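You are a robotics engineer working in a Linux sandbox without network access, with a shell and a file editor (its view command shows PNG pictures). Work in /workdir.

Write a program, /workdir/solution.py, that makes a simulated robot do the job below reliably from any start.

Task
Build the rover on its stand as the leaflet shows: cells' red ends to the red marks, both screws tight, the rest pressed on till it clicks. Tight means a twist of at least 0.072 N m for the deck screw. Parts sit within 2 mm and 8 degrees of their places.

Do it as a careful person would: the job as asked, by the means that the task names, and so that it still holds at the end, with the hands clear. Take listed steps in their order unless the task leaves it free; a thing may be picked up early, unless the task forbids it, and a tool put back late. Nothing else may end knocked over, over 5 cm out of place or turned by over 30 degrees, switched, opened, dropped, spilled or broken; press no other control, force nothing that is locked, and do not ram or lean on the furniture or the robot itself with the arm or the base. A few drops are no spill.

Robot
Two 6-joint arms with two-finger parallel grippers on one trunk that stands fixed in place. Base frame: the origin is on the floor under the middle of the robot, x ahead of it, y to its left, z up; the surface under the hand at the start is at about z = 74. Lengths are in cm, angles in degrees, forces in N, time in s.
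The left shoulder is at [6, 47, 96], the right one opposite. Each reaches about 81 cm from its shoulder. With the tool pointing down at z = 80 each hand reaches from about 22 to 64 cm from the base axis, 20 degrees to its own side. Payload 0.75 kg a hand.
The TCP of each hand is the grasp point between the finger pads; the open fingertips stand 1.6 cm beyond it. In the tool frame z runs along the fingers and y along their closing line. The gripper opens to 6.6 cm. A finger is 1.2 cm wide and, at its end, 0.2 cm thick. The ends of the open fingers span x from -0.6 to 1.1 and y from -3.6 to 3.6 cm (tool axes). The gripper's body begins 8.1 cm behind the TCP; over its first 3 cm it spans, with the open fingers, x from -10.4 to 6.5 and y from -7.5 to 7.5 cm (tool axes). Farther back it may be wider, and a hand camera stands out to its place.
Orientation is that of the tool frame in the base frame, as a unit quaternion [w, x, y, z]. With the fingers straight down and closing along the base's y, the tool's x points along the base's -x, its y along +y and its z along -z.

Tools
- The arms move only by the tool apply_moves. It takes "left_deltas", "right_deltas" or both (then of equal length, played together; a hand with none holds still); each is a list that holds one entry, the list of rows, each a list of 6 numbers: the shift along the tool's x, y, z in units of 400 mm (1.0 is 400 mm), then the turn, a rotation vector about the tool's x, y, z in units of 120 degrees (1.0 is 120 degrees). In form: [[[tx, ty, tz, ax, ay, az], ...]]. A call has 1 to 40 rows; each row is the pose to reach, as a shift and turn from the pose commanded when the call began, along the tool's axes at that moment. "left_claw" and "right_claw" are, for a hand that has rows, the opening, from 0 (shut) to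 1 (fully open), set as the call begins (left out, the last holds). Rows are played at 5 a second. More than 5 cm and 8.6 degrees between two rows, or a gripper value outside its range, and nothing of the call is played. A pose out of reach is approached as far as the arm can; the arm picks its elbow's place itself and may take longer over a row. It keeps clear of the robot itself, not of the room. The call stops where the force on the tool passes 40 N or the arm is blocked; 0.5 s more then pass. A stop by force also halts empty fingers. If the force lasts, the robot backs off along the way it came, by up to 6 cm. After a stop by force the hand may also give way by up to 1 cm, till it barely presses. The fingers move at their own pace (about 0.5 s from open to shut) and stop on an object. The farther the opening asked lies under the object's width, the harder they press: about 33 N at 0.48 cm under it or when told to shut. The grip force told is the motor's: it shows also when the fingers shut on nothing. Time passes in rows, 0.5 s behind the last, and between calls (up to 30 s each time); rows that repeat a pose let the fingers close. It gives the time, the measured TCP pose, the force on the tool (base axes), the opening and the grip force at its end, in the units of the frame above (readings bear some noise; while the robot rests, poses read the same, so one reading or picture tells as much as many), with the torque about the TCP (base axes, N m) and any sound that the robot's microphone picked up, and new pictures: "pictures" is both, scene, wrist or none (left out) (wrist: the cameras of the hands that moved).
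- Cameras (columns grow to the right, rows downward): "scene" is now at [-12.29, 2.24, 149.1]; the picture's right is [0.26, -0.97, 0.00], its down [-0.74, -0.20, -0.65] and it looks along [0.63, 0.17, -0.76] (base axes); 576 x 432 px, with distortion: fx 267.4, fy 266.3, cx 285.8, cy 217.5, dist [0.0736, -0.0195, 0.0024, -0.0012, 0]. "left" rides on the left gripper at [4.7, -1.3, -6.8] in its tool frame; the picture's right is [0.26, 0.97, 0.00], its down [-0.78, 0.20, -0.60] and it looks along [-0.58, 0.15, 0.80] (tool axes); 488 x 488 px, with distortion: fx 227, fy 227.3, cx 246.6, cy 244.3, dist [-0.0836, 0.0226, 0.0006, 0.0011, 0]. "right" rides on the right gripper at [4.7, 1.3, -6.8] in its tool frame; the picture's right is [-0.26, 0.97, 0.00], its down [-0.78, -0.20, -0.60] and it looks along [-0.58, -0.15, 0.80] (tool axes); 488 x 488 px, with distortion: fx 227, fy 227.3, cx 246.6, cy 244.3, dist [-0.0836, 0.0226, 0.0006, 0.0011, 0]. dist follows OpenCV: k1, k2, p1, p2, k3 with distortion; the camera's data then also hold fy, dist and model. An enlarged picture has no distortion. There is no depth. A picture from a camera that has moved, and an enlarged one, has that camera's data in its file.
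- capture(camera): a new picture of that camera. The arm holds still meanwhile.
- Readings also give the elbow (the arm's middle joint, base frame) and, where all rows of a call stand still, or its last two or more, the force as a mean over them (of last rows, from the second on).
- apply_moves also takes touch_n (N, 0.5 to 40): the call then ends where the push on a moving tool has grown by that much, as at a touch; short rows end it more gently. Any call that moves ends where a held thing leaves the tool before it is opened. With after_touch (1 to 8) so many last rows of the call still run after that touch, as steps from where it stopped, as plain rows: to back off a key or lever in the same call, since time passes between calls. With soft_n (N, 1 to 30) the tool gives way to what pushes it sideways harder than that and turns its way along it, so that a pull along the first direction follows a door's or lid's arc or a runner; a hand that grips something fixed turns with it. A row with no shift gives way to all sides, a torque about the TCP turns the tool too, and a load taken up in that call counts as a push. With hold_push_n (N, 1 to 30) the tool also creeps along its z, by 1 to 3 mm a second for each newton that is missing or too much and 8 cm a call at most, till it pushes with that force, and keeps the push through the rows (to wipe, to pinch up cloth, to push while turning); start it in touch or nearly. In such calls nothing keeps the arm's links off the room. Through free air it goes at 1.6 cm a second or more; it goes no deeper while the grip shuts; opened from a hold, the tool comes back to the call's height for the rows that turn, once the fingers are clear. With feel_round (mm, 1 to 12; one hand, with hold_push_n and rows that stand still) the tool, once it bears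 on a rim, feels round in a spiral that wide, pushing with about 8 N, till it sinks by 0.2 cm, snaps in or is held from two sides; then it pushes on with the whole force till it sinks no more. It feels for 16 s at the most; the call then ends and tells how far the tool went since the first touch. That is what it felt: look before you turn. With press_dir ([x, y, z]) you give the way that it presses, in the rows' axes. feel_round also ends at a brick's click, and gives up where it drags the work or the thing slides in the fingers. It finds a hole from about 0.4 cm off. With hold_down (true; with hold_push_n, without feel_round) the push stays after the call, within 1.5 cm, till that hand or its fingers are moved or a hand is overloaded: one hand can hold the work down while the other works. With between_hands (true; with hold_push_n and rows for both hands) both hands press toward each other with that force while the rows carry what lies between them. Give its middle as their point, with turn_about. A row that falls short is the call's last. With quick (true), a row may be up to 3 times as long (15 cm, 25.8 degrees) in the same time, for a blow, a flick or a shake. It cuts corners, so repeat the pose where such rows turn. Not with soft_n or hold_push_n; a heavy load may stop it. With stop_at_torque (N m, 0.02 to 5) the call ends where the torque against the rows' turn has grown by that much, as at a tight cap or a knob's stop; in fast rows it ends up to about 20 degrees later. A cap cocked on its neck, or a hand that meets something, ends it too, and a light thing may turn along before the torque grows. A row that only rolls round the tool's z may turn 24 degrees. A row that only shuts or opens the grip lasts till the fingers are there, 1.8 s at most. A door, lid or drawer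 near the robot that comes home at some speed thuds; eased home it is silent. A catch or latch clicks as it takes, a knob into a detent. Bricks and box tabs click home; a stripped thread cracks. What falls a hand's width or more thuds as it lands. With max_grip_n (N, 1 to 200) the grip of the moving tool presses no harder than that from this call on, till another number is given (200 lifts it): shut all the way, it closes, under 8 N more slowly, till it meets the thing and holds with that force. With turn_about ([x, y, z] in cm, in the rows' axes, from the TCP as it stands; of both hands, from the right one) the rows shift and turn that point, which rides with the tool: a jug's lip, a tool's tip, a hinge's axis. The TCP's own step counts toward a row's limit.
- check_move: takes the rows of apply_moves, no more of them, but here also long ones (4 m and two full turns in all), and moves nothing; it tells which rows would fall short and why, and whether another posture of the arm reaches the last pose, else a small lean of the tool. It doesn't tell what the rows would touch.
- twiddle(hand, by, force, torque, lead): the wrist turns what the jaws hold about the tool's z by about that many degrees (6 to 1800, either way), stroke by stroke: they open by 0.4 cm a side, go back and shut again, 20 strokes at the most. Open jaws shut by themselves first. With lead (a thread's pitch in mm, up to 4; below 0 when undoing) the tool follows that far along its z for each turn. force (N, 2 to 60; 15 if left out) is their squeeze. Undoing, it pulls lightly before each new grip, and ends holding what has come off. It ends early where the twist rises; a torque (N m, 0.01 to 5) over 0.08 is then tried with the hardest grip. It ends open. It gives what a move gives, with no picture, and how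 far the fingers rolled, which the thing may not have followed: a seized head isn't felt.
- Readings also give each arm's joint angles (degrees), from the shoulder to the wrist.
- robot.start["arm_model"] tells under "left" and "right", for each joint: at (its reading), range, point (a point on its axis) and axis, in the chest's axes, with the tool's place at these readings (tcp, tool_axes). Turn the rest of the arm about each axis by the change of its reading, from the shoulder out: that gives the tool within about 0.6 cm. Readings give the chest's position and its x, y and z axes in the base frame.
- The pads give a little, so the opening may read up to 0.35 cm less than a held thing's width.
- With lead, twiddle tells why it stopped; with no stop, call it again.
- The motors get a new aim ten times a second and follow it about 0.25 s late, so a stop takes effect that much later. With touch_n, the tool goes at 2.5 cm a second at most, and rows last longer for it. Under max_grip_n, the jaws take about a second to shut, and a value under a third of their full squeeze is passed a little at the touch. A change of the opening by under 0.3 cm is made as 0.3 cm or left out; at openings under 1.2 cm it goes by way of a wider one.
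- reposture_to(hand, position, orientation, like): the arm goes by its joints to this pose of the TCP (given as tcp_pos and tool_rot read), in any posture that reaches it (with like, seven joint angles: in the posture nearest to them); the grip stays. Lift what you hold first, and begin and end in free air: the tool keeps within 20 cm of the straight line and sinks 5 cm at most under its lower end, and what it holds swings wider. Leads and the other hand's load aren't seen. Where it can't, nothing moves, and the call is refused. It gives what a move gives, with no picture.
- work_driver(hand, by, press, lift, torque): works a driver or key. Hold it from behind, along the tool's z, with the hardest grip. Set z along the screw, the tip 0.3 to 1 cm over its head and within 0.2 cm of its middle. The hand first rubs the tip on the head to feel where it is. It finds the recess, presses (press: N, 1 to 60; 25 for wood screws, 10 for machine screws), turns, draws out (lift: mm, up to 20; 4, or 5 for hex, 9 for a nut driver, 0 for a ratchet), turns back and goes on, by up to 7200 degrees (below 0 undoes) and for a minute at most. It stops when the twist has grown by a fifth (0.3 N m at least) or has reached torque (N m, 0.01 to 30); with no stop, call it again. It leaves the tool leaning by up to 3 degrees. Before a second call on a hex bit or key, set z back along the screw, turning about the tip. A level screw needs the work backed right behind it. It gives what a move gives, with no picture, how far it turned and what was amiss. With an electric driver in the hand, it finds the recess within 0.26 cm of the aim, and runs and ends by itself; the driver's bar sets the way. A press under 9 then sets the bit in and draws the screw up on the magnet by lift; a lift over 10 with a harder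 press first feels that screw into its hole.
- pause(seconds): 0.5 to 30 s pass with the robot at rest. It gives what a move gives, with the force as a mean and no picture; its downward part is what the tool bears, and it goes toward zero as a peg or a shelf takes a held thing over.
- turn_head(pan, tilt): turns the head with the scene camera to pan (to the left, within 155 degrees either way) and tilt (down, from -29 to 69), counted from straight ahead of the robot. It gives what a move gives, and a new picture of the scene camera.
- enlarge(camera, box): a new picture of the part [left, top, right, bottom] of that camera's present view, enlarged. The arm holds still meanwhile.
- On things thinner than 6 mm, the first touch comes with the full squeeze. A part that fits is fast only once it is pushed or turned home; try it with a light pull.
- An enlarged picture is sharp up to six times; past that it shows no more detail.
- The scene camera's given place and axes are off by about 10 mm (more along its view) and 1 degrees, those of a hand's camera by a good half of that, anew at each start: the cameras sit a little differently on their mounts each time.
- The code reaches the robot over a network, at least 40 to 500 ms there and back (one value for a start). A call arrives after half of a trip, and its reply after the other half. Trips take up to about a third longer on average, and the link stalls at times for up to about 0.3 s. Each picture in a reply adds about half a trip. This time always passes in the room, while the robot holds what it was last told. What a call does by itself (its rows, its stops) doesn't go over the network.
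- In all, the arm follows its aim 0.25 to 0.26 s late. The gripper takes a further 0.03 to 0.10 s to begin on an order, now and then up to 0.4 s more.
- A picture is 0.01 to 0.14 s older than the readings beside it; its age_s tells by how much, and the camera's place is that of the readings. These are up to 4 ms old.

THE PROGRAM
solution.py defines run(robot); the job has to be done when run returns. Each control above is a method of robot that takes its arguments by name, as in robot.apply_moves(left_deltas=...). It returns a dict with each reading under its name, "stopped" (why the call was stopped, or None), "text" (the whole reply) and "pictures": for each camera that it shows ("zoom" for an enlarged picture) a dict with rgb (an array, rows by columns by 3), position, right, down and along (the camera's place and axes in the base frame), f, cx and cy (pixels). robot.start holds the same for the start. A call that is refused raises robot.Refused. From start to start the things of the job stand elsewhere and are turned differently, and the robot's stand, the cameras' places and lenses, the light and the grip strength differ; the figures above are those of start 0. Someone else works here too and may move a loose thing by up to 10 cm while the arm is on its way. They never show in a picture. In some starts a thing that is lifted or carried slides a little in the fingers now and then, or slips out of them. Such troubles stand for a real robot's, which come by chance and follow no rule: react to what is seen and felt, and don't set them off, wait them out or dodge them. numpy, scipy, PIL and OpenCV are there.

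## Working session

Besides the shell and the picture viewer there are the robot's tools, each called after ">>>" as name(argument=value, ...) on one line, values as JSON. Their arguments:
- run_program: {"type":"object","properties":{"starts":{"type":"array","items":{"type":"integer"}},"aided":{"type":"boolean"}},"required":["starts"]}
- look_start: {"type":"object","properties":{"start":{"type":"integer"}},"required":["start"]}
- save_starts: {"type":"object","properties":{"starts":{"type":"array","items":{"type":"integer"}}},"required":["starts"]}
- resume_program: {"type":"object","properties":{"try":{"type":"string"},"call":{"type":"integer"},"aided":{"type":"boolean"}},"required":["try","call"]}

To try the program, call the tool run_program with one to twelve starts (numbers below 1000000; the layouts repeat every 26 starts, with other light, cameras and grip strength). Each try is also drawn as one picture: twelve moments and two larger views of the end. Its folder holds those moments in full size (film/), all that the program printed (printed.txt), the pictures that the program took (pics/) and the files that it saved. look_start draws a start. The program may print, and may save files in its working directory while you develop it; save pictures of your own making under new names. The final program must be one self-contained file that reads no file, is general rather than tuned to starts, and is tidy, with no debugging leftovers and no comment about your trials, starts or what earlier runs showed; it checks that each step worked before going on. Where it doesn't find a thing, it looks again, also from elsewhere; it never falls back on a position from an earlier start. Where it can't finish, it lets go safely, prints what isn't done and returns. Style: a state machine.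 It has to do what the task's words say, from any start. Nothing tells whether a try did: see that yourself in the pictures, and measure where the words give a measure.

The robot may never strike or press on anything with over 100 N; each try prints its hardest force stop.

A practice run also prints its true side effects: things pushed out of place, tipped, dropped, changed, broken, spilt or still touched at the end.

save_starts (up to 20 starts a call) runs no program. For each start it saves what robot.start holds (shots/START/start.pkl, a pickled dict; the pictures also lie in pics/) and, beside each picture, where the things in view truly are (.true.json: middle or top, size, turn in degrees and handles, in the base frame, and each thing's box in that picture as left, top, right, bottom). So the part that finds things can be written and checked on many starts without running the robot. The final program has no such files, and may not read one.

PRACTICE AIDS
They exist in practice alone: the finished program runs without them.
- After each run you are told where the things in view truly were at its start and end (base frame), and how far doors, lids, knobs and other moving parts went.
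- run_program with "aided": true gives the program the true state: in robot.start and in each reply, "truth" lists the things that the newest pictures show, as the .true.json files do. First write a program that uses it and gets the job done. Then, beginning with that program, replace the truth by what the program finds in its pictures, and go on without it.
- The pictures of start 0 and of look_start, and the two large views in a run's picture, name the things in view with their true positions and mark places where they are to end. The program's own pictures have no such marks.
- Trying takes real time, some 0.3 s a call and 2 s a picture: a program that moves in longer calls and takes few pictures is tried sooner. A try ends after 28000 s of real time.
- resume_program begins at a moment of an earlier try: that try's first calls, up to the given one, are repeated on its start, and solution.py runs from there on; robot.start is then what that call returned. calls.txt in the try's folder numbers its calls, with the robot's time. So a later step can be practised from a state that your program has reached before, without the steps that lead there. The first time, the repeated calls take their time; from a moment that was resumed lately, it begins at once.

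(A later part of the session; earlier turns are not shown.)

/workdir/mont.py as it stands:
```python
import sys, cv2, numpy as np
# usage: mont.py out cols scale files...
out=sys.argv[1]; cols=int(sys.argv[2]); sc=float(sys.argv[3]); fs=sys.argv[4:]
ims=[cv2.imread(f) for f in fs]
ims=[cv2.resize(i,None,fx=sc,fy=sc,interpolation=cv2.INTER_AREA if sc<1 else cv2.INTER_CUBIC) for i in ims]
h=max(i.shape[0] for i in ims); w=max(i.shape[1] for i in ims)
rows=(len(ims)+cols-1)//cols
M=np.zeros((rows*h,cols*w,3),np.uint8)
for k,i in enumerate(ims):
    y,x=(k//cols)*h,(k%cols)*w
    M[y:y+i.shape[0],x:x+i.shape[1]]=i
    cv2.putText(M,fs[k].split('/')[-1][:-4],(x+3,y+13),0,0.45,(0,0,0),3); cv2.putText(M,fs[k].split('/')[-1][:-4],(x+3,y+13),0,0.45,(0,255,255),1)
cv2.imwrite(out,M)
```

View /workdir/v/a.png

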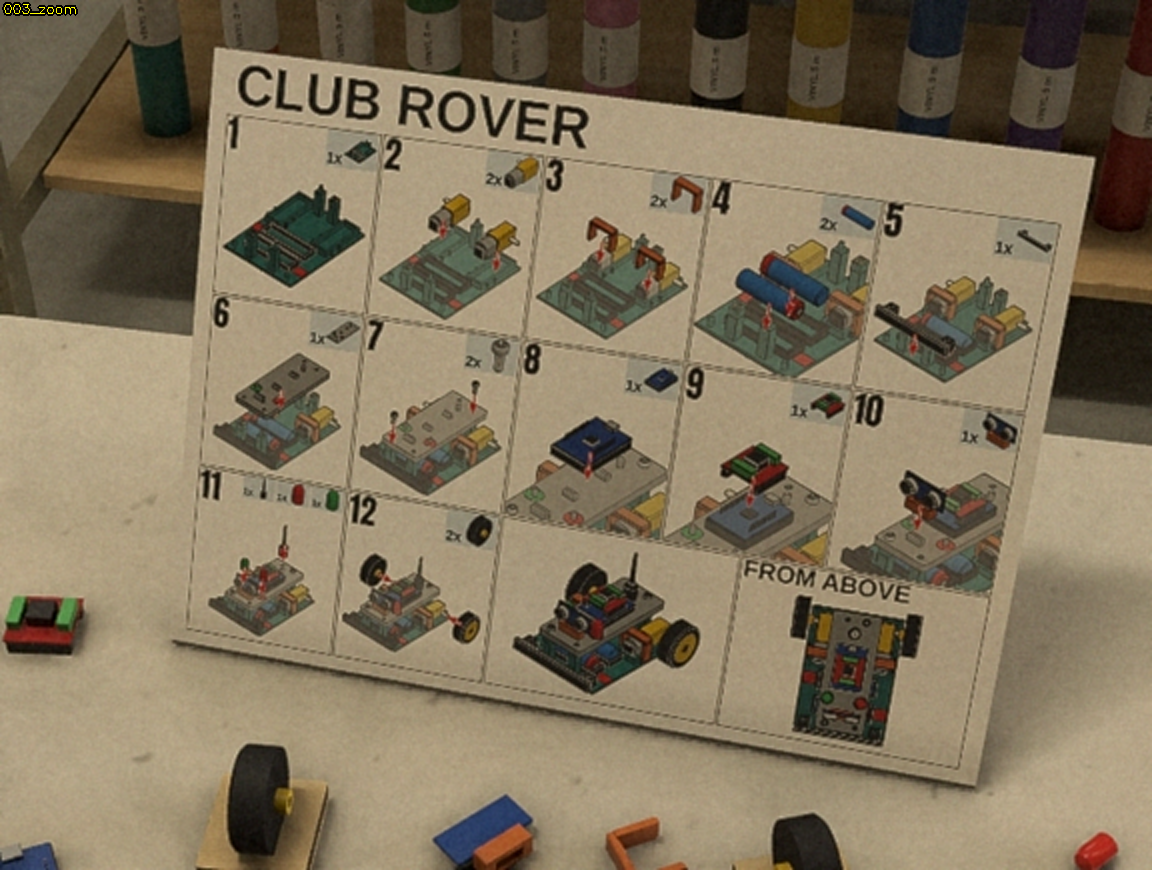

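View /workdir/v/b.png

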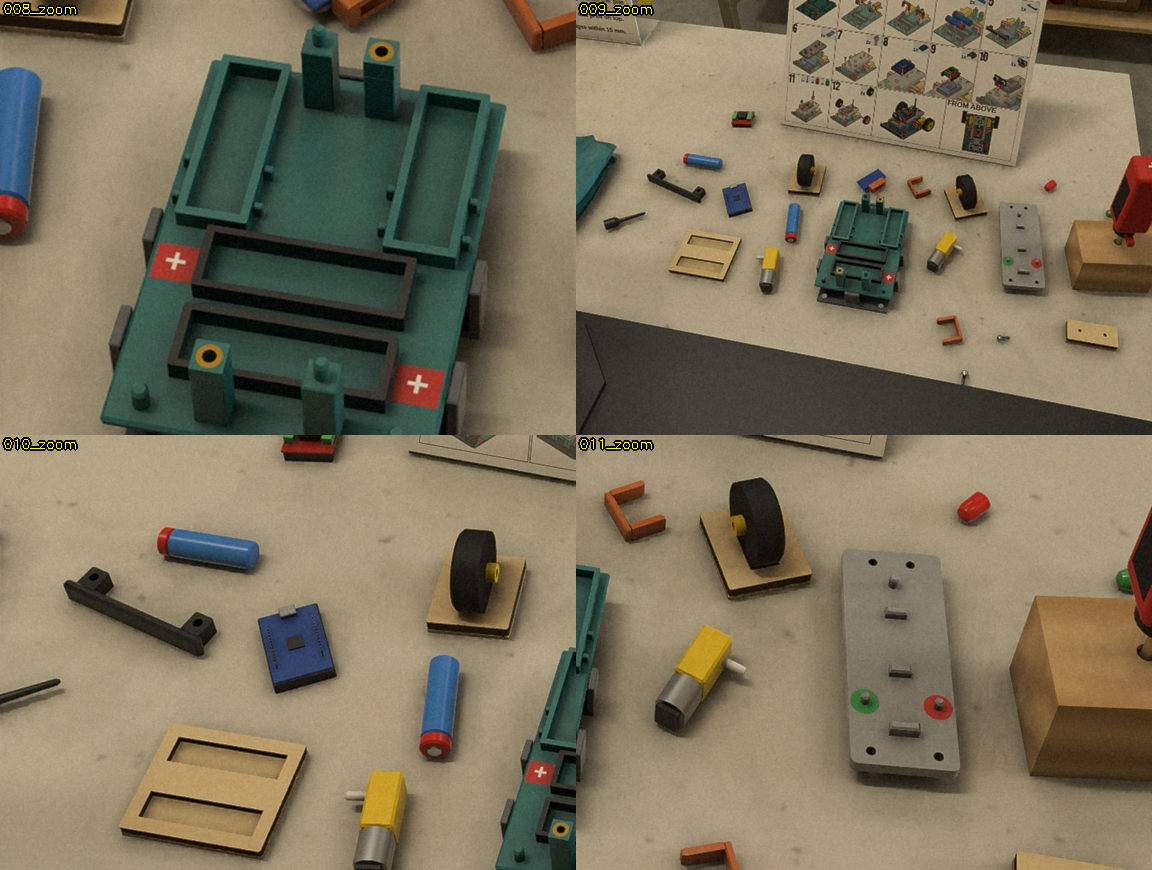

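```bash
cd /workdir; python3 - <<'EOF'
import json,glob,collections
for s in range(13):
    T={}
    for c in ['scene','left','right']:
        for t in json.load(open(f'shots/{s}/pics/000_{c}.true.json'))['things']:
            T[(t['name'],tuple(t['centre']))]=t
    print(s,'; '.join(f"{k[0].split()[-1][:4]} {t['centre'][0]:.0f},{t['centre'][1]:.0f},{t['centre'][2]-0:.1f} y{t['yaw']:.0f} t{t['tilt']}" for k,t in sorted(T.items())))
    if s==3:
        print(set((t['name'],tuple(t['size']),tuple(t.keys())) for t in T.values()))
EOF
python3 - <<'EOF'
import cv2,numpy as np
ims=[cv2.imread(f'/workdir/shots/{s}/pics/000_scene.png')[40:330,60:520] for s in range(1,13)]
M=np.vstack([np.hstack(ims[i*3:i*3+3]) for i in range(4)])
cv2.imwrite('/workdir/v/a.png',M)
EOF
which gcc cc g++ clang; python3 -m pip list 2>/dev/null | head -30
```

```text
0 cell 41,26,74.9 y-168 t0; cell 50,45,74.9 y89 t0; scre 22,-2,74.3 y-131 t79; scre 29,-7,74.3 y-122 t79; bump 45,47,74.8 y-106 t0; moto 32,27,75.1 y-171 t90; moto 40,2,75.1 y159 t90; dome 52,-22,74.6 y103 t90; dome 56,-13,74.6 y141 t90; clip 28,0,74.6 y22 t90; clip 52,8,74.6 y-146 t90; shie 62,42,74.9 y-172 t0; ante 37,52,74.8 y-56 t90; cont 44,36,74.8 y-58 t0; deck 43,-8,76.0 y-85 t0; sens 52,16,74.7 y140 t90
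1 cell 38,2,74.9 y-10 t0; cell 50,15,74.9 y76 t0; scre 38,-18,74.3 y-51 t79; scre 58,-10,74.3 y23 t79; bump 59,14,74.8 y-174 t0; moto 43,-19,75.1 y180 t90; moto 43,7,75.1 y180 t90; dome 50,-22,74.6 y150 t90; dome 61,-4,74.6 y162 t90; clip 39,24,74.6 y27 t90; clip 65,-34,74.6 y-132 t90; shie 62,22,74.9 y-99 t0; ante 45,2,74.6 y33 t98; cont 43,32,74.8 y-165 t0; deck 40,-30,75.7 y-86 t7; sens 60,30,74.7 y34 t90
2 cell 42,21,74.9 y0 t0; cell 52,34,74.9 y-129 t0; scre 34,-34,74.3 y-167 t79; bump 52,41,74.8 y173 t0; moto 44,-8,75.1 y-170 t90; moto 50,16,75.1 y-153 t90; dome 36,7,74.6 y12 t90; dome 72,-29,74.6 y104 t90; clip 34,2,74.6 y-39 t90; clip 60,0,74.6 y22 t90; shie 36,33,74.9 y78 t0; ante 35,42,74.8 y-34 t90; cont 61,27,74.8 y-88 t0; deck 42,-17,76.0 y-94 t0; whee 59,19,77.0 y-178 t90; sens 60,11,74.7 y52 t90
3 cell 35,15,74.9 y-166 t0; cell 64,30,74.9 y37 t0; scre 31,-21,74.3 y-120 t79; scre 35,-33,74.4 y-46 t78; bump 54,17,74.8 y31 t0; moto 35,-3,75.1 y161 t90; moto 36,-16,75.1 y-177 t90; dome 48,-38,74.6 y23 t90; dome 52,-15,74.6 y-34 t90; clip 45,-19,74.6 y54 t90; clip 55,25,74.6 y-140 t90; shie 48,31,74.9 y-137 t0; ante 62,1,74.8 y-41 t90; cont 37,28,74.8 y150 t0; deck 49,-27,75.7 y-90 t18; sens 65,16,74.7 y67 t90
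{('rover antenna', (1.6, 1.6, 6.0), ('name', 'centre', 'size', 'yaw', 'tilt', 'foot_top_z', 'box')), ('motor clip', (3.4, 1.2, 2.7), ('name', 'centre', 'size', 'yaw', 'tilt', 'foot_top_z', 'box')), ('rover deck', (5.8, 14.6, 1.6), ('name', 'centre', 'size', 'yaw', 'tilt', 'foot_top_z', 'box')), ('sonar sensor', (4.5, 1.4, 3.1), ('name', 'centre', 'size', 'yaw', 'tilt', 'foot_top_z')), ('gear motor', (6.2, 2.2, 3.2), ('name', 'centre', 'size', 'yaw', 'tilt', 'foot_top_z', 'box')), ('motor shield', (3.4, 3.6, 1.8), ('name', 'centre', 'size', 'yaw', 'tilt', 'foot_top_z')), ('front bumper', (10.8, 2.3, 1.6), ('name', 'centre', 'size', 'yaw', 'tilt', 'foot_top_z')), ('motor clip', (3.4, 1.2, 2.7), ('name', 'centre', 'size', 'yaw', 'tilt', 'foot_top_z')), ('lamp dome', (1.3, 1.3, 2.0), ('name', 'centre', 'size', 'yaw', 'tilt', 'foot_top_z', 'box')), ('deck screw', (0.9, 0.9, 1.7), ('name', 'centre', 'size', 'yaw', 'tilt', 'foot_top_z', 'box')), ('gear motor', (6.2, 2.2, 3.2), ('name', 'centre', 'size', 'yaw', 'tilt', 'foot_top_z')), ('battery cell', (6.5, 1.8, 1.8), ('name', 'centre', 'size', 'yaw', 'tilt', 'foot_top_z')), ('rover controller', (3.8, 5.6, 1.6), ('name', 'centre', 'size', 'yaw', 'tilt', 'foot_top_z')), ('deck screw', (0.9, 0.9, 1.7), ('name', 'centre', 'size', 'yaw', 'tilt', 'foot_top_z'))}
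4 cell 33,31,74.9 y-103 t0; cell 34,38,74.9 y-11 t0; scre 35,-21,74.4 y2 t78; scre 59,-9,74.3 y-61 t79; bump 60,49,74.8 y137 t0; moto 41,26,75.1 y-176 t90; moto 47,1,75.1 y-165 t90; dome 62,-2,74.6 y1 t90; clip 36,12,74.6 y-74 t90; clip 54,25,74.6 y168 t90; shie 65,33,74.9 y72 t0; ante 35,21,74.8 y-156 t90; cont 34,46,74.8 y1 t0; deck 46,-8,76.0 y-82 t0; whee 53,32,77.0 y171 t90; sens 62,25,74.7 y97 t90
5 cell 51,5,74.9 y109 t0; cell 52,16,74.9 y75 t0; scre 29,-51,74.4 y-179 t78; scre 45,-35,74.4 y15 t78; bump 56,1,74.8 y-96 t0; moto 39,-30,75.1 y-179 t90; moto 40,-8,75.1 y-156 t90; dome 54,-20,74.6 y-104 t90; dome 55,-23,74.6 y0 t90; clip 31,-60,74.6 y118 t90; clip 50,-12,74.6 y166 t90; shie 64,4,74.9 y112 t0; ante 64,12,74.8 y-23 t90; cont 32,13,74.8 y136 t0; deck 32,-42,75.8 y96 t7; sens 40,13,74.7 y137 t90
6 cell 28,35,74.9 y53 t0; cell 45,21,74.9 y99 t0; scre 29,1,74.3 y76 t79; scre 31,-25,74.4 y77 t78; bump 48,46,74.8 y-29 t0; moto 30,19,75.1 y-160 t90; moto 38,-4,75.1 y180 t90; dome 28,6,74.6 y-159 t90; dome 62,-11,74.6 y41 t90; clip 45,-8,74.6 y50 t90; clip 45,0,74.6 y144 t90; shie 57,36,74.9 y12 t0; ante 54,11,74.8 y123 t90; cont 48,32,74.8 y-165 t0; deck 61,-23,74.8 y-144 t0; sens 57,29,74.7 y3 t90
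7 cell 29,44,74.9 y89 t0; cell 34,26,74.9 y178 t0; scre 50,-13,74.3 y-96 t79; scre 60,-13,74.4 y-119 t78; bump 63,38,74.8 y87 t0; moto 30,3,75.1 y154 t90; moto 44,23,75.1 y-176 t90; dome 34,-30,74.6 y-116 t90; clip 28,-23,74.6 y33 t90; clip 31,20,74.6 y-63 t90; shie 64,48,74.9 y-115 t0; ante 52,34,74.8 y-138 t90; cont 49,44,74.8 y159 t0; deck 40,-11,75.8 y-88 t19; whee 54,19,77.0 y176 t90; sens 29,13,74.7 y50 t90
8 cell 35,9,74.9 y64 t0; cell 66,41,74.9 y-94 t0; scre 32,-33,74.4 y-156 t78; scre 51,-6,74.4 y153 t78; bump 56,33,74.8 y-156 t0; moto 35,-9,75.1 y-157 t90; moto 44,19,75.1 y-172 t90; dome 35,-24,74.6 y-129 t90; dome 47,13,74.6 y39 t90; clip 35,20,74.6 y-33 t90; clip 46,-32,74.6 y133 t90; shie 34,42,74.9 y39 t0; ante 58,42,74.8 y-38 t90; cont 63,20,74.8 y-162 t0; deck 46,-19,76.0 y-98 t0; sens 53,16,74.7 y15 t90
9 cell 50,20,74.9 y93 t0; cell 56,26,74.9 y95 t0; scre 36,-31,74.4 y4 t78; bump 62,2,74.8 y-93 t0; moto 44,15,75.1 y174 t90; moto 53,-5,75.1 y-178 t90; dome 32,-26,74.6 y-175 t90; dome 38,-10,74.6 y-79 t90; clip 35,2,74.6 y89 t90; clip 36,-22,74.6 y70 t90; shie 41,38,74.9 y69 t0; ante 34,22,74.8 y111 t90; cont 70,39,74.8 y96 t0; deck 50,-18,76.0 y-91 t0; whee 56,16,77.0 y172 t90; sens 34,14,74.7 y76 t90
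10 cell 29,18,74.9 y-53 t0; cell 58,40,74.9 y-160 t0; scre 49,-17,74.4 y0 t78; bump 48,32,74.8 y-106 t0; moto 38,-4,75.1 y176 t90; moto 40,23,75.1 y-177 t90; dome 59,10,74.6 y156 t90; dome 67,-15,74.6 y-151 t90; clip 59,2,74.6 y-131 t90; clip 61,28,74.6 y-83 t90; shie 54,32,74.9 y-166 t0; ante 29,31,74.8 y15 t90; cont 34,45,74.8 y7 t0; deck 38,-12,76.0 y-77 t0; whee 50,22,77.0 y170 t90; sens 60,18,74.7 y-93 t90
11 cell 34,28,74.9 y-117 t0; cell 62,7,74.9 y-51 t0; scre 37,-28,74.3 y75 t79; bump 54,26,74.8 y-122 t0; moto 36,15,75.1 y-164 t90; moto 48,-6,75.1 y-170 t90; dome 51,16,74.6 y-169 t90; dome 57,-23,74.6 y8 t90; clip 55,-5,74.6 y-4 t90; clip 64,31,74.6 y-101 t90; shie 48,43,74.9 y-129 t0; ante 56,37,74.8 y-100 t90; cont 36,41,74.8 y-149 t0; deck 54,-17,76.0 y-85 t0; whee 58,15,77.0 y176 t90; sens 50,36,74.7 y148 t90
12 cell 33,12,74.9 y56 t0; cell 60,26,74.9 y29 t0; scre 42,-6,74.4 y-145 t78; scre 64,-10,74.3 y148 t79; bump 62,8,74.8 y49 t0; moto 35,-7,75.1 y173 t90; moto 41,17,75.1 y-148 t90; dome 44,-12,74.6 y-42 t90; dome 67,-29,74.6 y71 t90; clip 35,-31,74.6 y-69 t90; clip 49,40,74.6 y-18 t90; shie 54,33,74.9 y-140 t0; ante 62,36,74.8 y-124 t90; cont 42,43,74.8 y-175 t0; deck 46,-20,76.0 y-92 t0; sens 35,32,74.7 y-26 t90which: no gcc in (/usr/local/sbin:/usr/local/bin:/usr/sbin:/usr/bin:/sbin:/bin)
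which: no cc in (/usr/local/sbin:/usr/local/bin:/usr/sbin:/usr/bin:/sbin:/bin)
which: no g++ in (/usr/local/sbin:/usr/local/bin:/usr/sbin:/usr/bin:/sbin:/bin)
which: no clang in (/usr/local/sbin:/usr/local/bin:/usr/sbin:/usr/bin:/sbin:/bin)
```

View /workdir/v/a.png

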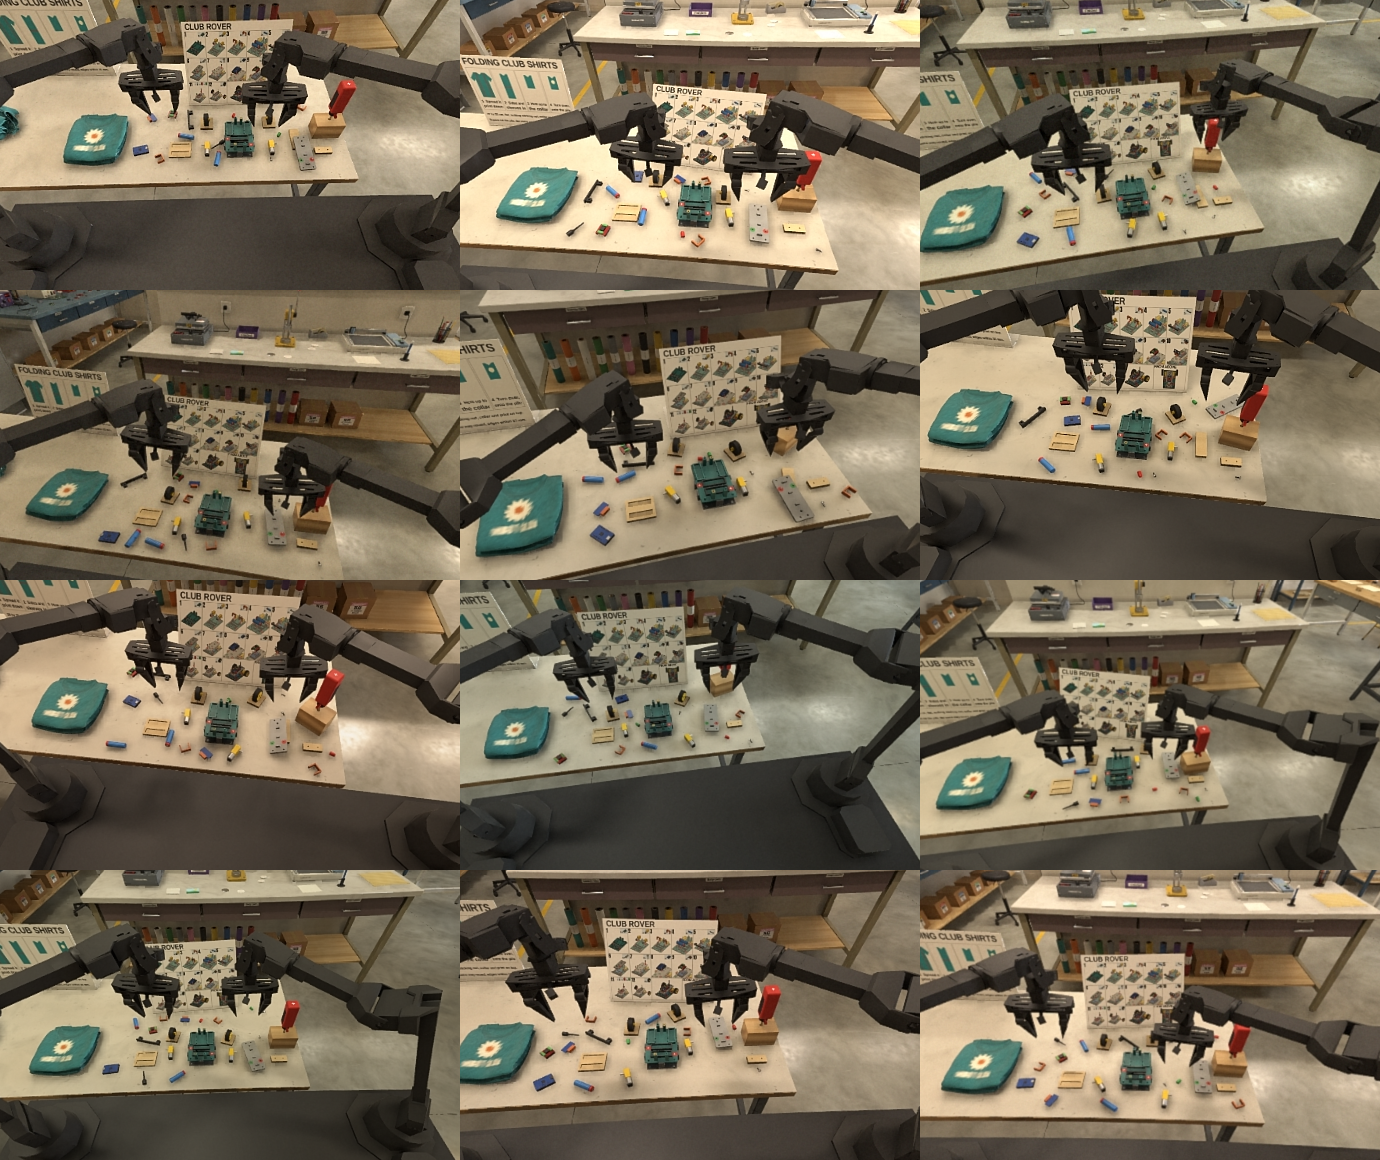

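```bash
mkdir -p /workdir/dev; cd /workdir; cat > dev/x0.py <<'EOF'
import numpy as np, cv2, pickle, time, os
from scipy.spatial.transform import Rotation as Rot
def T_(R,p):
    T=np.eye(4); T[:3,:3]=R; T[:3,3]=p; return T
def inv(T): return T_(T[:3,:3].T,-T[:3,:3].T@T[:3,3])
def rv(v): return Rot.from_rotvec(np.array(v,float),degrees=True).as_matrix()
def lg(R): return Rot.from_matrix(R).as_rotvec(degrees=True)
def pose(r,h):
    q=r[h+'_tool_rot']; return T_(Rot.from_quat([q[1],q[2],q[3],q[0]]).as_matrix(),r[h+'_tcp_pos'])
DOWN=np.diag([-1.,1,-1])
def ori(yaw,pitch=0,roll=0): return rv([0,0,yaw])@DOWN@rv([0,pitch,0])@rv([roll,0,0])
def camT(p): return T_(np.c_[p['right'],p['down'],p['along']],p['position'])
class X:
    def __init__(s,robot):
        s.robot=robot; s.r=robot.start; s.cmd={h:pose(s.r,h) for h in('left','right')}; s.log=[]; s.n=0
        s.mount={h:inv(s.cmd[h])@camT(s.r['pictures'][h]) for h in s.cmd}; s.K={h:s.r['pictures'][h] for h in('left','right','scene')}
        s.scene=s.K['scene']
    def rec(s,r,tag=''):
        s.n+=1
        if 'left_tcp_pos' in r: s.r=r
        if 'scene' in r.get('pictures',{}): s.scene=r['pictures']['scene']
        d={k:v for k,v in r.items() if k!='pictures'}; d['n']=s.n; d['tag']=tag; d['cmd']={h:T.copy() for h,T in s.cmd.items()}; d['wall']=time.time()
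        d['pics']={c:{k:v for k,v in p.items() if k!='rgb'} for c,p in r.get('pictures',{}).items()}
        s.log.append(d); return r
    def go(s,h,T,step=3.,astep=6.,hold=0,tag='',**kw):
        D=inv(s.cmd[h])@T; t=D[:3,3]; w=lg(D[:3,:3]); n=int(max(1,np.ceil(np.linalg.norm(t)/step),np.ceil(np.linalg.norm(w)/astep)))
        if n+hold>40:
            s.go(h,s.cmd[h]@T_(rv(w/2),t/2),step,astep); return s.go(h,T,step,astep,hold,tag,**kw)
        rows=[list(map(float,np.r_[t*min(k,n)/n/40,w*min(k,n)/n/120])) for k in range(1,n+1+hold)]
        if 'claw' in kw: kw[h+'_claw']=kw.pop('claw')
        r=s.robot.apply_moves(**{h+'_deltas':[rows]},**kw); s.cmd[h]=T.copy(); s.rec(r,tag)
        if r['stopped']: print('STOP',s.n,r['stopped'])
        return r
    def zoom(s,h,P,k,tag=''):
        C=camT(s.scene) if h=='scene' else pose(s.r,h)@s.mount[h]; K=s.K[h]
        d=inv(C)@np.r_[P,1]; u=K['cx']+K['f']*d[0]/d[2]; v=K['cy']+K['f']*d[1]/d[2]
        H,W=K['rgb'].shape[:2]; w,hh=W/k/2,H/k/2
        u=np.clip(u,w,W-w); v=np.clip(v,hh,H-hh)
        return s.rec(s.robot.enlarge(camera=h,box=[int(u-w),int(v-hh),int(u+w),int(v+hh)]),tag)
    def aim(s,h,P,R,dist,up=8):
        Rc=R@s.mount[h][:3,:3]; d=Rc@rv([up,0,0])[:,2]
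        return T_(R,np.array(P)-d*dist-R@s.mount[h][:3,3])
    def save(s): pickle.dump(s.log,open('log.pkl','wb'))
EOF
cat > dev/e1.py <<'EOF'
def run(robot):
    t0=time.time(); print(os.getcwd(), os.path.exists('/workdir/dev/x0.py'), os.cpu_count())
    x=X(robot)
    x.go('right',T_(DOWN,[25,-45,108]))
    # gripper seen from the side
    x.go('left',T_(ori(90),[25,10,105]))
    x.rec(robot.turn_head(pan=10,tilt=40))
    x.zoom('scene',[25,10,112],3.5,'grip')
    x.go('left',T_(ori(-90)@rv([45,0,0]),[25,10,105]))
    x.zoom('scene',[25,15,110],3.5,'grip')
    x.go('left',T_(ori(0),[35,14,100]))
    C=[40.5,14,77]
    for yaw,pitch,dist in [(0,0,22),(0,30,20),(-60,10,20),(-120,10,20),(50,10,22)]:
        x.go('left',x.aim('left',C,ori(yaw,pitch),dist),tag='view')
        x.rec(robot.capture(camera='left'),'chassis')
        x.zoom('left',C,2,'chassis')
        for d in (-4,4): x.zoom('left',np.array(C)+[d,0,0],3.6,'chassis')
    x.go('left',T_(ori(0,-30),[45,16,100]))
    x.go('left',T_(ori(0,-30),[48,14,93]))
    x.rec(robot.capture(camera='left'),'leaflet')
    for b in ([60,40,240,220],[240,40,420,220],[60,160,240,340],[240,160,420,340]):
        x.rec(robot.enlarge(camera='left',box=b),'leaflet')
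    x.save(); print('wall',time.time()-t0,'sim',x.r['time_s'])
    for d in x.log:
        if 'left_tcp_pos' in d:
            D=inv(d['cmd']['left'])@pose(d,'left'); print(d['n'],d['tag'],np.round(pose(d,'left')[:3,3]-d['cmd']['left'][:3,3],2),np.round(lg(D[:3,:3]),1),d['left_joint angles'],d['left_wrist_force'],round(d['wall']-t0,1),d['time_s'])
EOF
cat dev/x0.py dev/e1.py > solution.py
```

```text
(no output)
```

>>> run_program(starts=[0])

```text
start 0: the program ran to its end; ended at 51 s after 39 calls; force stops 0; side effects: none; picture: runs/004_start0/film.png
truly, at the start (base frame, cm): gear motor middle [32.2, 27.4, 75.1], turned -171.0 degrees; gear motor middle [39.6, 2.3, 75.1], turned 159.0 degrees; battery cell middle [41.0, 26.0, 74.9], turned -168.0 degrees; battery cell middle [50.4, 44.7, 74.9], turned 89.0 degrees; rover deck middle [43.3, -8.3, 76.0], turned -85.0 degrees; motor clip middle [28.3, 0.4, 74.6], turned 22.0 degrees; motor clip middle [51.9, 8.1, 74.6], turned -146.0 degrees; front bumper middle [44.9, 46.8, 74.8], turned -106.0 degrees; deck screw middle [22.5, -2.2, 74.3], turned -131.0 degrees; deck screw middle [28.7, -6.8, 74.3], turned -122.0 degrees; rover controller middle [44.0, 36.2, 74.8], turned -58.0 degrees; motor shield middle [61.7, 41.8, 74.9], turned -172.0 degrees; sonar sensor middle [51.5, 15.6, 74.7], turned 140.0 degrees; lamp dome middle [52.3, -22.1, 74.6], turned 103.0 degrees; lamp dome middle [56.0, -12.6, 74.6], turned 141.0 degrees; rover antenna middle [36.9, 51.7, 74.8], turned -56.0 degrees
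truly, at the end (base frame, cm): gear motor middle [32.2, 27.4, 75.1], turned -171.0 degrees; gear motor middle [39.6, 2.3, 75.1], turned 159.0 degrees; battery cell middle [41.0, 26.0, 74.9], turned -168.0 degrees; battery cell middle [50.4, 44.7, 74.9], turned 89.0 degrees; rover deck middle [43.3, -8.3, 76.0], turned -85.0 degrees; motor clip middle [28.3, 0.4, 74.6], turned 22.0 degrees; motor clip middle [51.9, 8.1, 74.6], turned -146.0 degrees; front bumper middle [44.9, 46.8, 74.8], turned -106.0 degrees; deck screw middle [28.7, -6.8, 74.3], turned -122.0 degrees; rover controller middle [44.0, 36.2, 74.8], turned -58.0 degrees; motor shield middle [61.7, 41.8, 74.9], turned -172.0 degrees; sonar sensor middle [51.5, 15.6, 74.7], turned 140.0 degrees; lamp dome middle [56.0, -12.6, 74.6], turned 141.0 degrees; rover antenna middle [36.9, 51.7, 74.8], turned -56.0 degrees; rover wheel middle [50.0, 26.0, 77.0], turned -176.0 degrees; rover wheel middle [50.4, 0.8, 77.0], turned -156.0 degrees
/workdir/runs/004_start0 True 2
wall 18.39525532722473 sim 49.0
1  [0.   0.   0.01] [0.  0.1 0. ] [38.4, -1.3, 0.0, 86.2, 0.1, 95.8, 38.3] [-1.2, 0.0, -1.2] 0.7 3.5
2  [-0.07  0.17  0.06] [ 0.2 -0.2 -0. ] [62.9, 10.8, 0.0, 77.9, -0.2, 91.4, 152.9] [-3.8, 9.3, -6.4] 1.4 7.4
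3  [-0.06  0.09  0.09] [ 0.2 -0.2 -0.2] [63.0, 10.9, 0.0, 77.7, -0.3, 91.4, 153.0] [-4.1, 7.8, -4.1] 2.2 8.8
5  [0.05 0.12 0.12] [-0.2 -0.1 -1. ] [48.1, 28.5, 0.0, 61.9, 36.4, 117.7, -31.8] [-10.1, 10.9, -4.7] 3.9 16.1
7  [-0.02  0.1  -0.4 ] [-0.5  0.9  0.1] [48.4, 16.8, 0.0, 79.7, 0.4, 84.5, 48.2] [1.4, -1.0, -0.3] 5.3 20.6
8 view [0.16 0.01 0.7 ] [ 0.3 -0.3  0. ] [49.7, 23.0, 0.0, 88.7, -0.1, 67.8, 49.6] [2.5, -2.2, 3.4] 5.6 22.2
13 view [-0.2  -0.02  0.03] [-0.4 -0.3  0. ] [36.9, 52.4, 0.0, 44.7, 17.9, 106.8, 38.4] [-14.0, 10.3, -2.2] 7.4 25.4
18 view [-0.04  0.11 -1.13] [ 0.6  1.6 -0.7] [45.3, 32.3, 0.0, 80.0, -2.4, 79.1, -13.3] [9.1, -9.7, -1.0] 9.3 30.0
23 view [-0.14 -0.05 -1.04] [ 1.7  0.4 -0.1] [45.4, 29.5, 0.0, 84.6, -10.2, 70.7, -70.6] [7.6, -8.6, -1.7] 11.5 34.5
28 view [ 0.11  0.16 -1.41] [-1.7 -0.3 -0.1] [43.1, 32.9, 0.0, 75.5, 10.3, 73.1, 89.8] [10.8, -9.4, -0.1] 14.3 42.8
33  [ 0.16 -0.07 -1.16] [-1.3  1.1 -0.1] [46.9, 15.9, 0.0, 87.3, -25.1, 59.6, 56.9] [8.8, -8.9, 1.6] 16.4 47.6
34  [-0.36  0.08 -0.03] [-0.4  0.5  0.3] [46.1, 24.3, 0.0, 86.3, -27.3, 51.7, 59.6] [-8.4, 7.5, -0.6] 16.7 49.0
```

```bash
cd /workdir; ls runs; ls runs/004*/ runs/004*/pics | grep -v json | tr '\n' ' '
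```

```text
002_start1
003_start0
004_start0
runs/004_start0/: calls.txt film film.png log.pkl pics printed.txt solution.py  runs/004_start0/pics: 000_left.png 000_right.png 000_scene.png 004_scene.png 005_zoom.png 008_zoom.png 012_left.png 013_zoom.png 014_zoom.png 015_zoom.png 017_left.png 018_zoom.png 019_zoom.png 020_zoom.png 023_left.png 024_zoom.png 025_zoom.png 026_zoom.png 028_left.png 029_zoom.png 031_zoom.png 032_zoom.png 035_left.png 036_zoom.png 037_zoom.png 038_zoom.png 042_left.png 043_zoom.png 044_zoom.png 045_zoom.png 046_zoom.png 
```

```bash
cd /workdir; P=runs/004_start0/pics; python3 mont.py v/a.png 2 1 $P/005_zoom.png $P/008_zoom.png; python3 mont.py v/b.png 3 1 $P/012_left.png $P/013_zoom.png $P/018_zoom.png $P/024_zoom.png $P/029_zoom.png $P/036_zoom.png;  python3 mont.py v/c.png 2 1.3 $P/043_zoom.png $P/044_zoom.png $P/045_zoom.png $P/046_zoom.png
```

```text
(no output)
```

View /workdir/v/a.png

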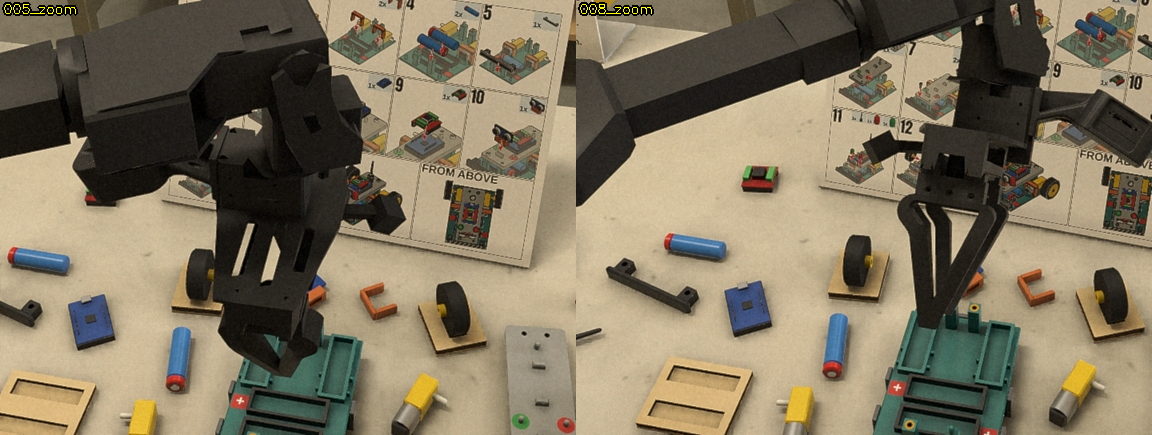

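View /workdir/v/b.png

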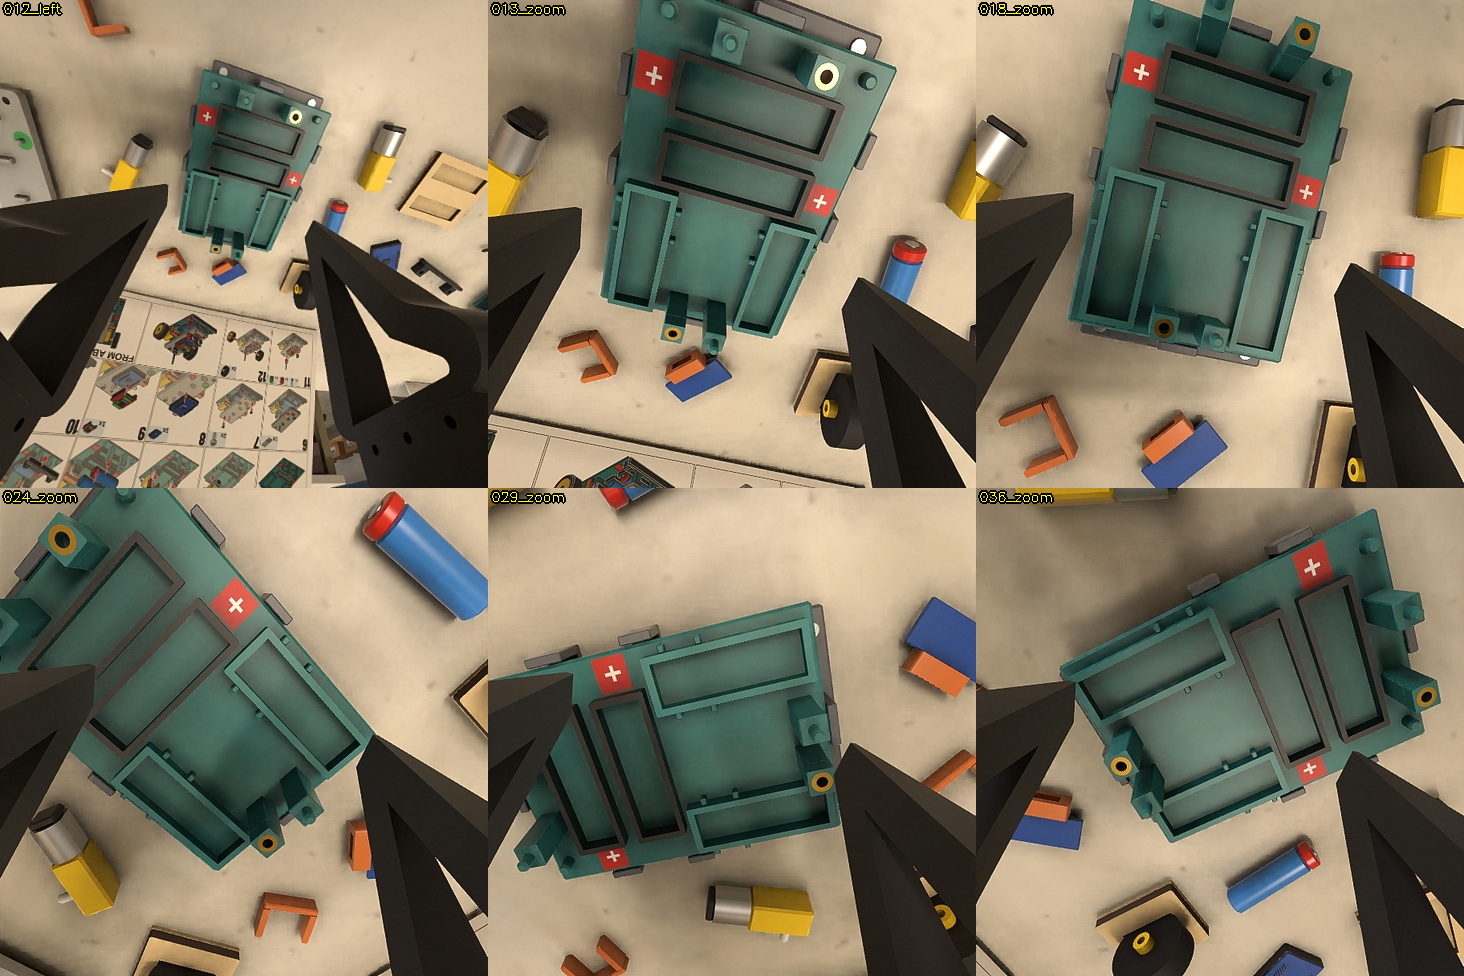

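View /workdir/v/c.png

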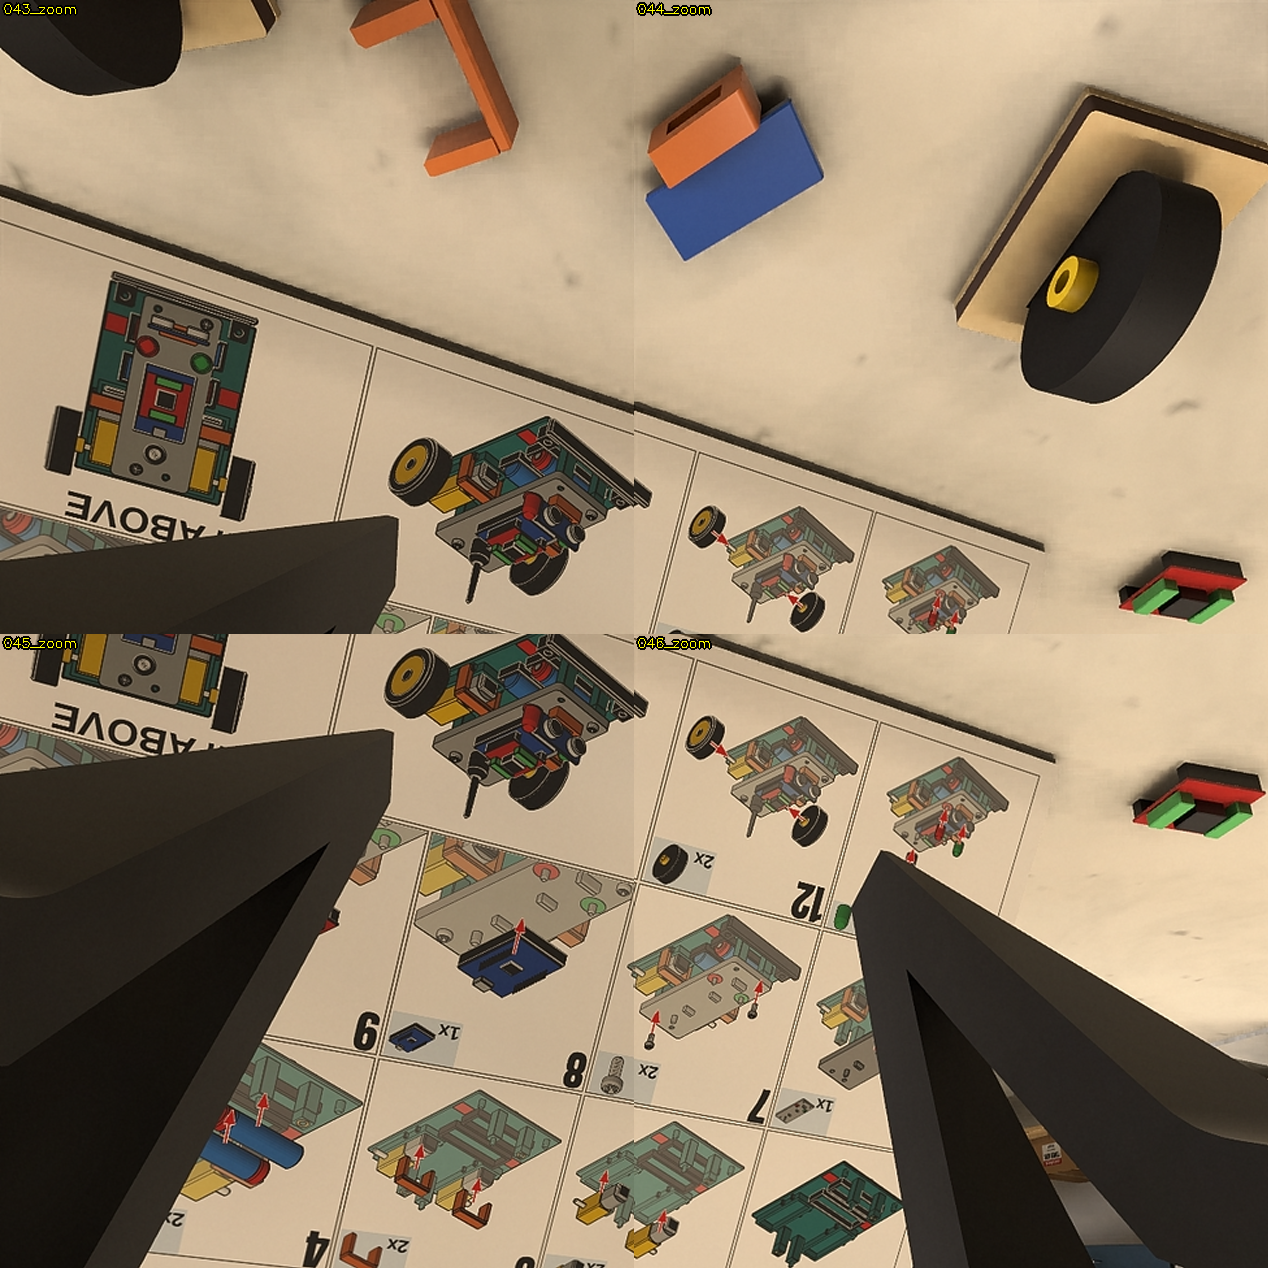

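```bash
cd /workdir; cat >> dev/x0.py <<'EOF'
def ik(h,T):
    sg=1 if h=='right' else -1; S=np.array([6,-47.*sg,96]); W=T[:3,3]-20*T[:3,2]-S
    az=np.arctan2(W[1],W[0]); r=np.hypot(W[0],W[1]); d=np.hypot(r,W[2]); L1,L2=30.594,30.
    if d>L1+L2-.5: return None
    b=np.arccos((d*d-L1*L1-L2*L2)/(2*L1*L2)); a=np.arctan2(r,W[2])-np.arctan2(L2*np.sin(b),L1+L2*np.cos(b))
    Rf=rv([0,0,np.degrees(az)])@rv([0,np.degrees(a+b),0]); M=Rf.T@T[:3,:3]
    q5=np.arccos(np.clip(M[2,2],-1,1)); q4=np.arctan2(M[1,2],M[0,2]); q6=np.arctan2(M[2,1],-M[2,0])
    q=np.degrees([sg*az,a,b,q4,q5,q6]); q[1]-=11.31; q[2]+=11.31
    return q
def ok(h,T):
    q=ik(h,T)
    return q is not None and -100<q[1]<67 and abs(q[3])<110 and 10<q[4]<122 and abs(q[5])<165
EOF
cat > dev/e2.py <<'EOF'
def run(robot):
    x=X(robot)
    for h in('left','right'): print(np.round(ik(h,x.cmd[h]),1),x.r[h+'_joint angles'])
    x.go('right',T_(DOWN,[25,-45,108]))
    def views(h,name,C,k,dist=17,V=[(0,15),(-70,-15),(70,-15),(-140,-15),(0,-30)]):
        az=np.degrees(np.arctan2(C[1]-(47 if h=='left' else -47),C[0]-6))
        for yaw,pitch in V:
            T=x.aim(h,C,ori(az+yaw,pitch),dist,up=14)
            if T[2,3]<83: T=x.aim(h,C,ori(az+yaw,pitch),dist+(83-T[2,3])*1.5,up=14)
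            if not ok(h,T): print('skip',name,yaw,pitch); continue
            U=T.copy(); U[2,3]=max(T[2,3],90 if h=='left' else 100)
            x.go(h,T); x.zoom(h,C,k,name)
        U=x.cmd[h].copy(); U[2,3]=max(U[2,3],92 if h=='left' else 102); x.go(h,U); x.go(h,T_(ori(az),U[:3,3]))
    for name,C,k in [('motor',[32.2,27.4,75.1],3),('cell',[41,26,74.9],3),('wheel',[50,26,76.5],2.7),('sonar',[51.5,15.6,74.7],3.5),('controller',[44,36.2,74.8],3),
        ('bumper',[44.9,46.8,74.8],2),('antenna',[36.9,51.7,74.8],3),('shield',[61.7,41.8,74.9],3.5),('clip',[28.3,.4,74.6],3.5),('screw',[22.5,-2.2,74.3],4.5)]:
        views('left',name,C,k)
    views('left','stand',[40.5,14,76],2,30,[(0,-40),(70,-30),(-70,-30),(-140,-30)])
    x.go('left',T_(ori(0,-20),[40,16,100]))
    x.go('left',T_(ori(5,-35),[44,14,95]))
    x.rec(robot.capture(camera='left'),'leaflet')
    x.go('left',T_(ori(5,-55),[46,14,98]),claw=1)
    x.rec(robot.capture(camera='left'),'leaflet')
    x.go('left',T_(DOWN,[25,45,108]))
    x.rec(robot.turn_head(pan=10,tilt=40))
    for i in range(5):
        for j in range(3):
            x.zoom('scene',[63.5+2*j,27-7.3*i,80+7*j],11,'leafz')
    x.zoom('scene',[44,-21,86],6,'driver')
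    x.go('right',T_(ori(40),[30,-22,106]))
    views('right','deck',[43.3,-8.3,76],1.8,22,[(0,15),(-70,-15),(70,-15),(0,-30),(140,-15)])
    views('right','screwblock',[29,-15,74.5],3,17,[(0,15),(0,-20),(-70,-15)])
    x.save()
EOF
cat dev/x0.py dev/e2.py > solution.py
cat > dev/lg.py <<'EOF'
import pickle,glob,json,numpy as np,cv2
def load(run):
    """log entries that hold a picture, with the file's name"""
    d=glob.glob(f'/workdir/runs/{run}*')[0]
    L=pickle.load(open(d+'/log.pkl','rb')); fs=sorted(f for f in glob.glob(d+'/pics/*.png') if '/000_' not in f)
    out=[]; i=0
    for e in L:
        for c in sorted(e['pics']):
            p=dict(e['pics'][c]); p['file']=fs[i]; p['tag']=e['tag']; p['e']=e; i+=1; out.append(p)
    assert i==len(fs),(i,len(fs))
    return out
EOF
```

```text
(no output)
```

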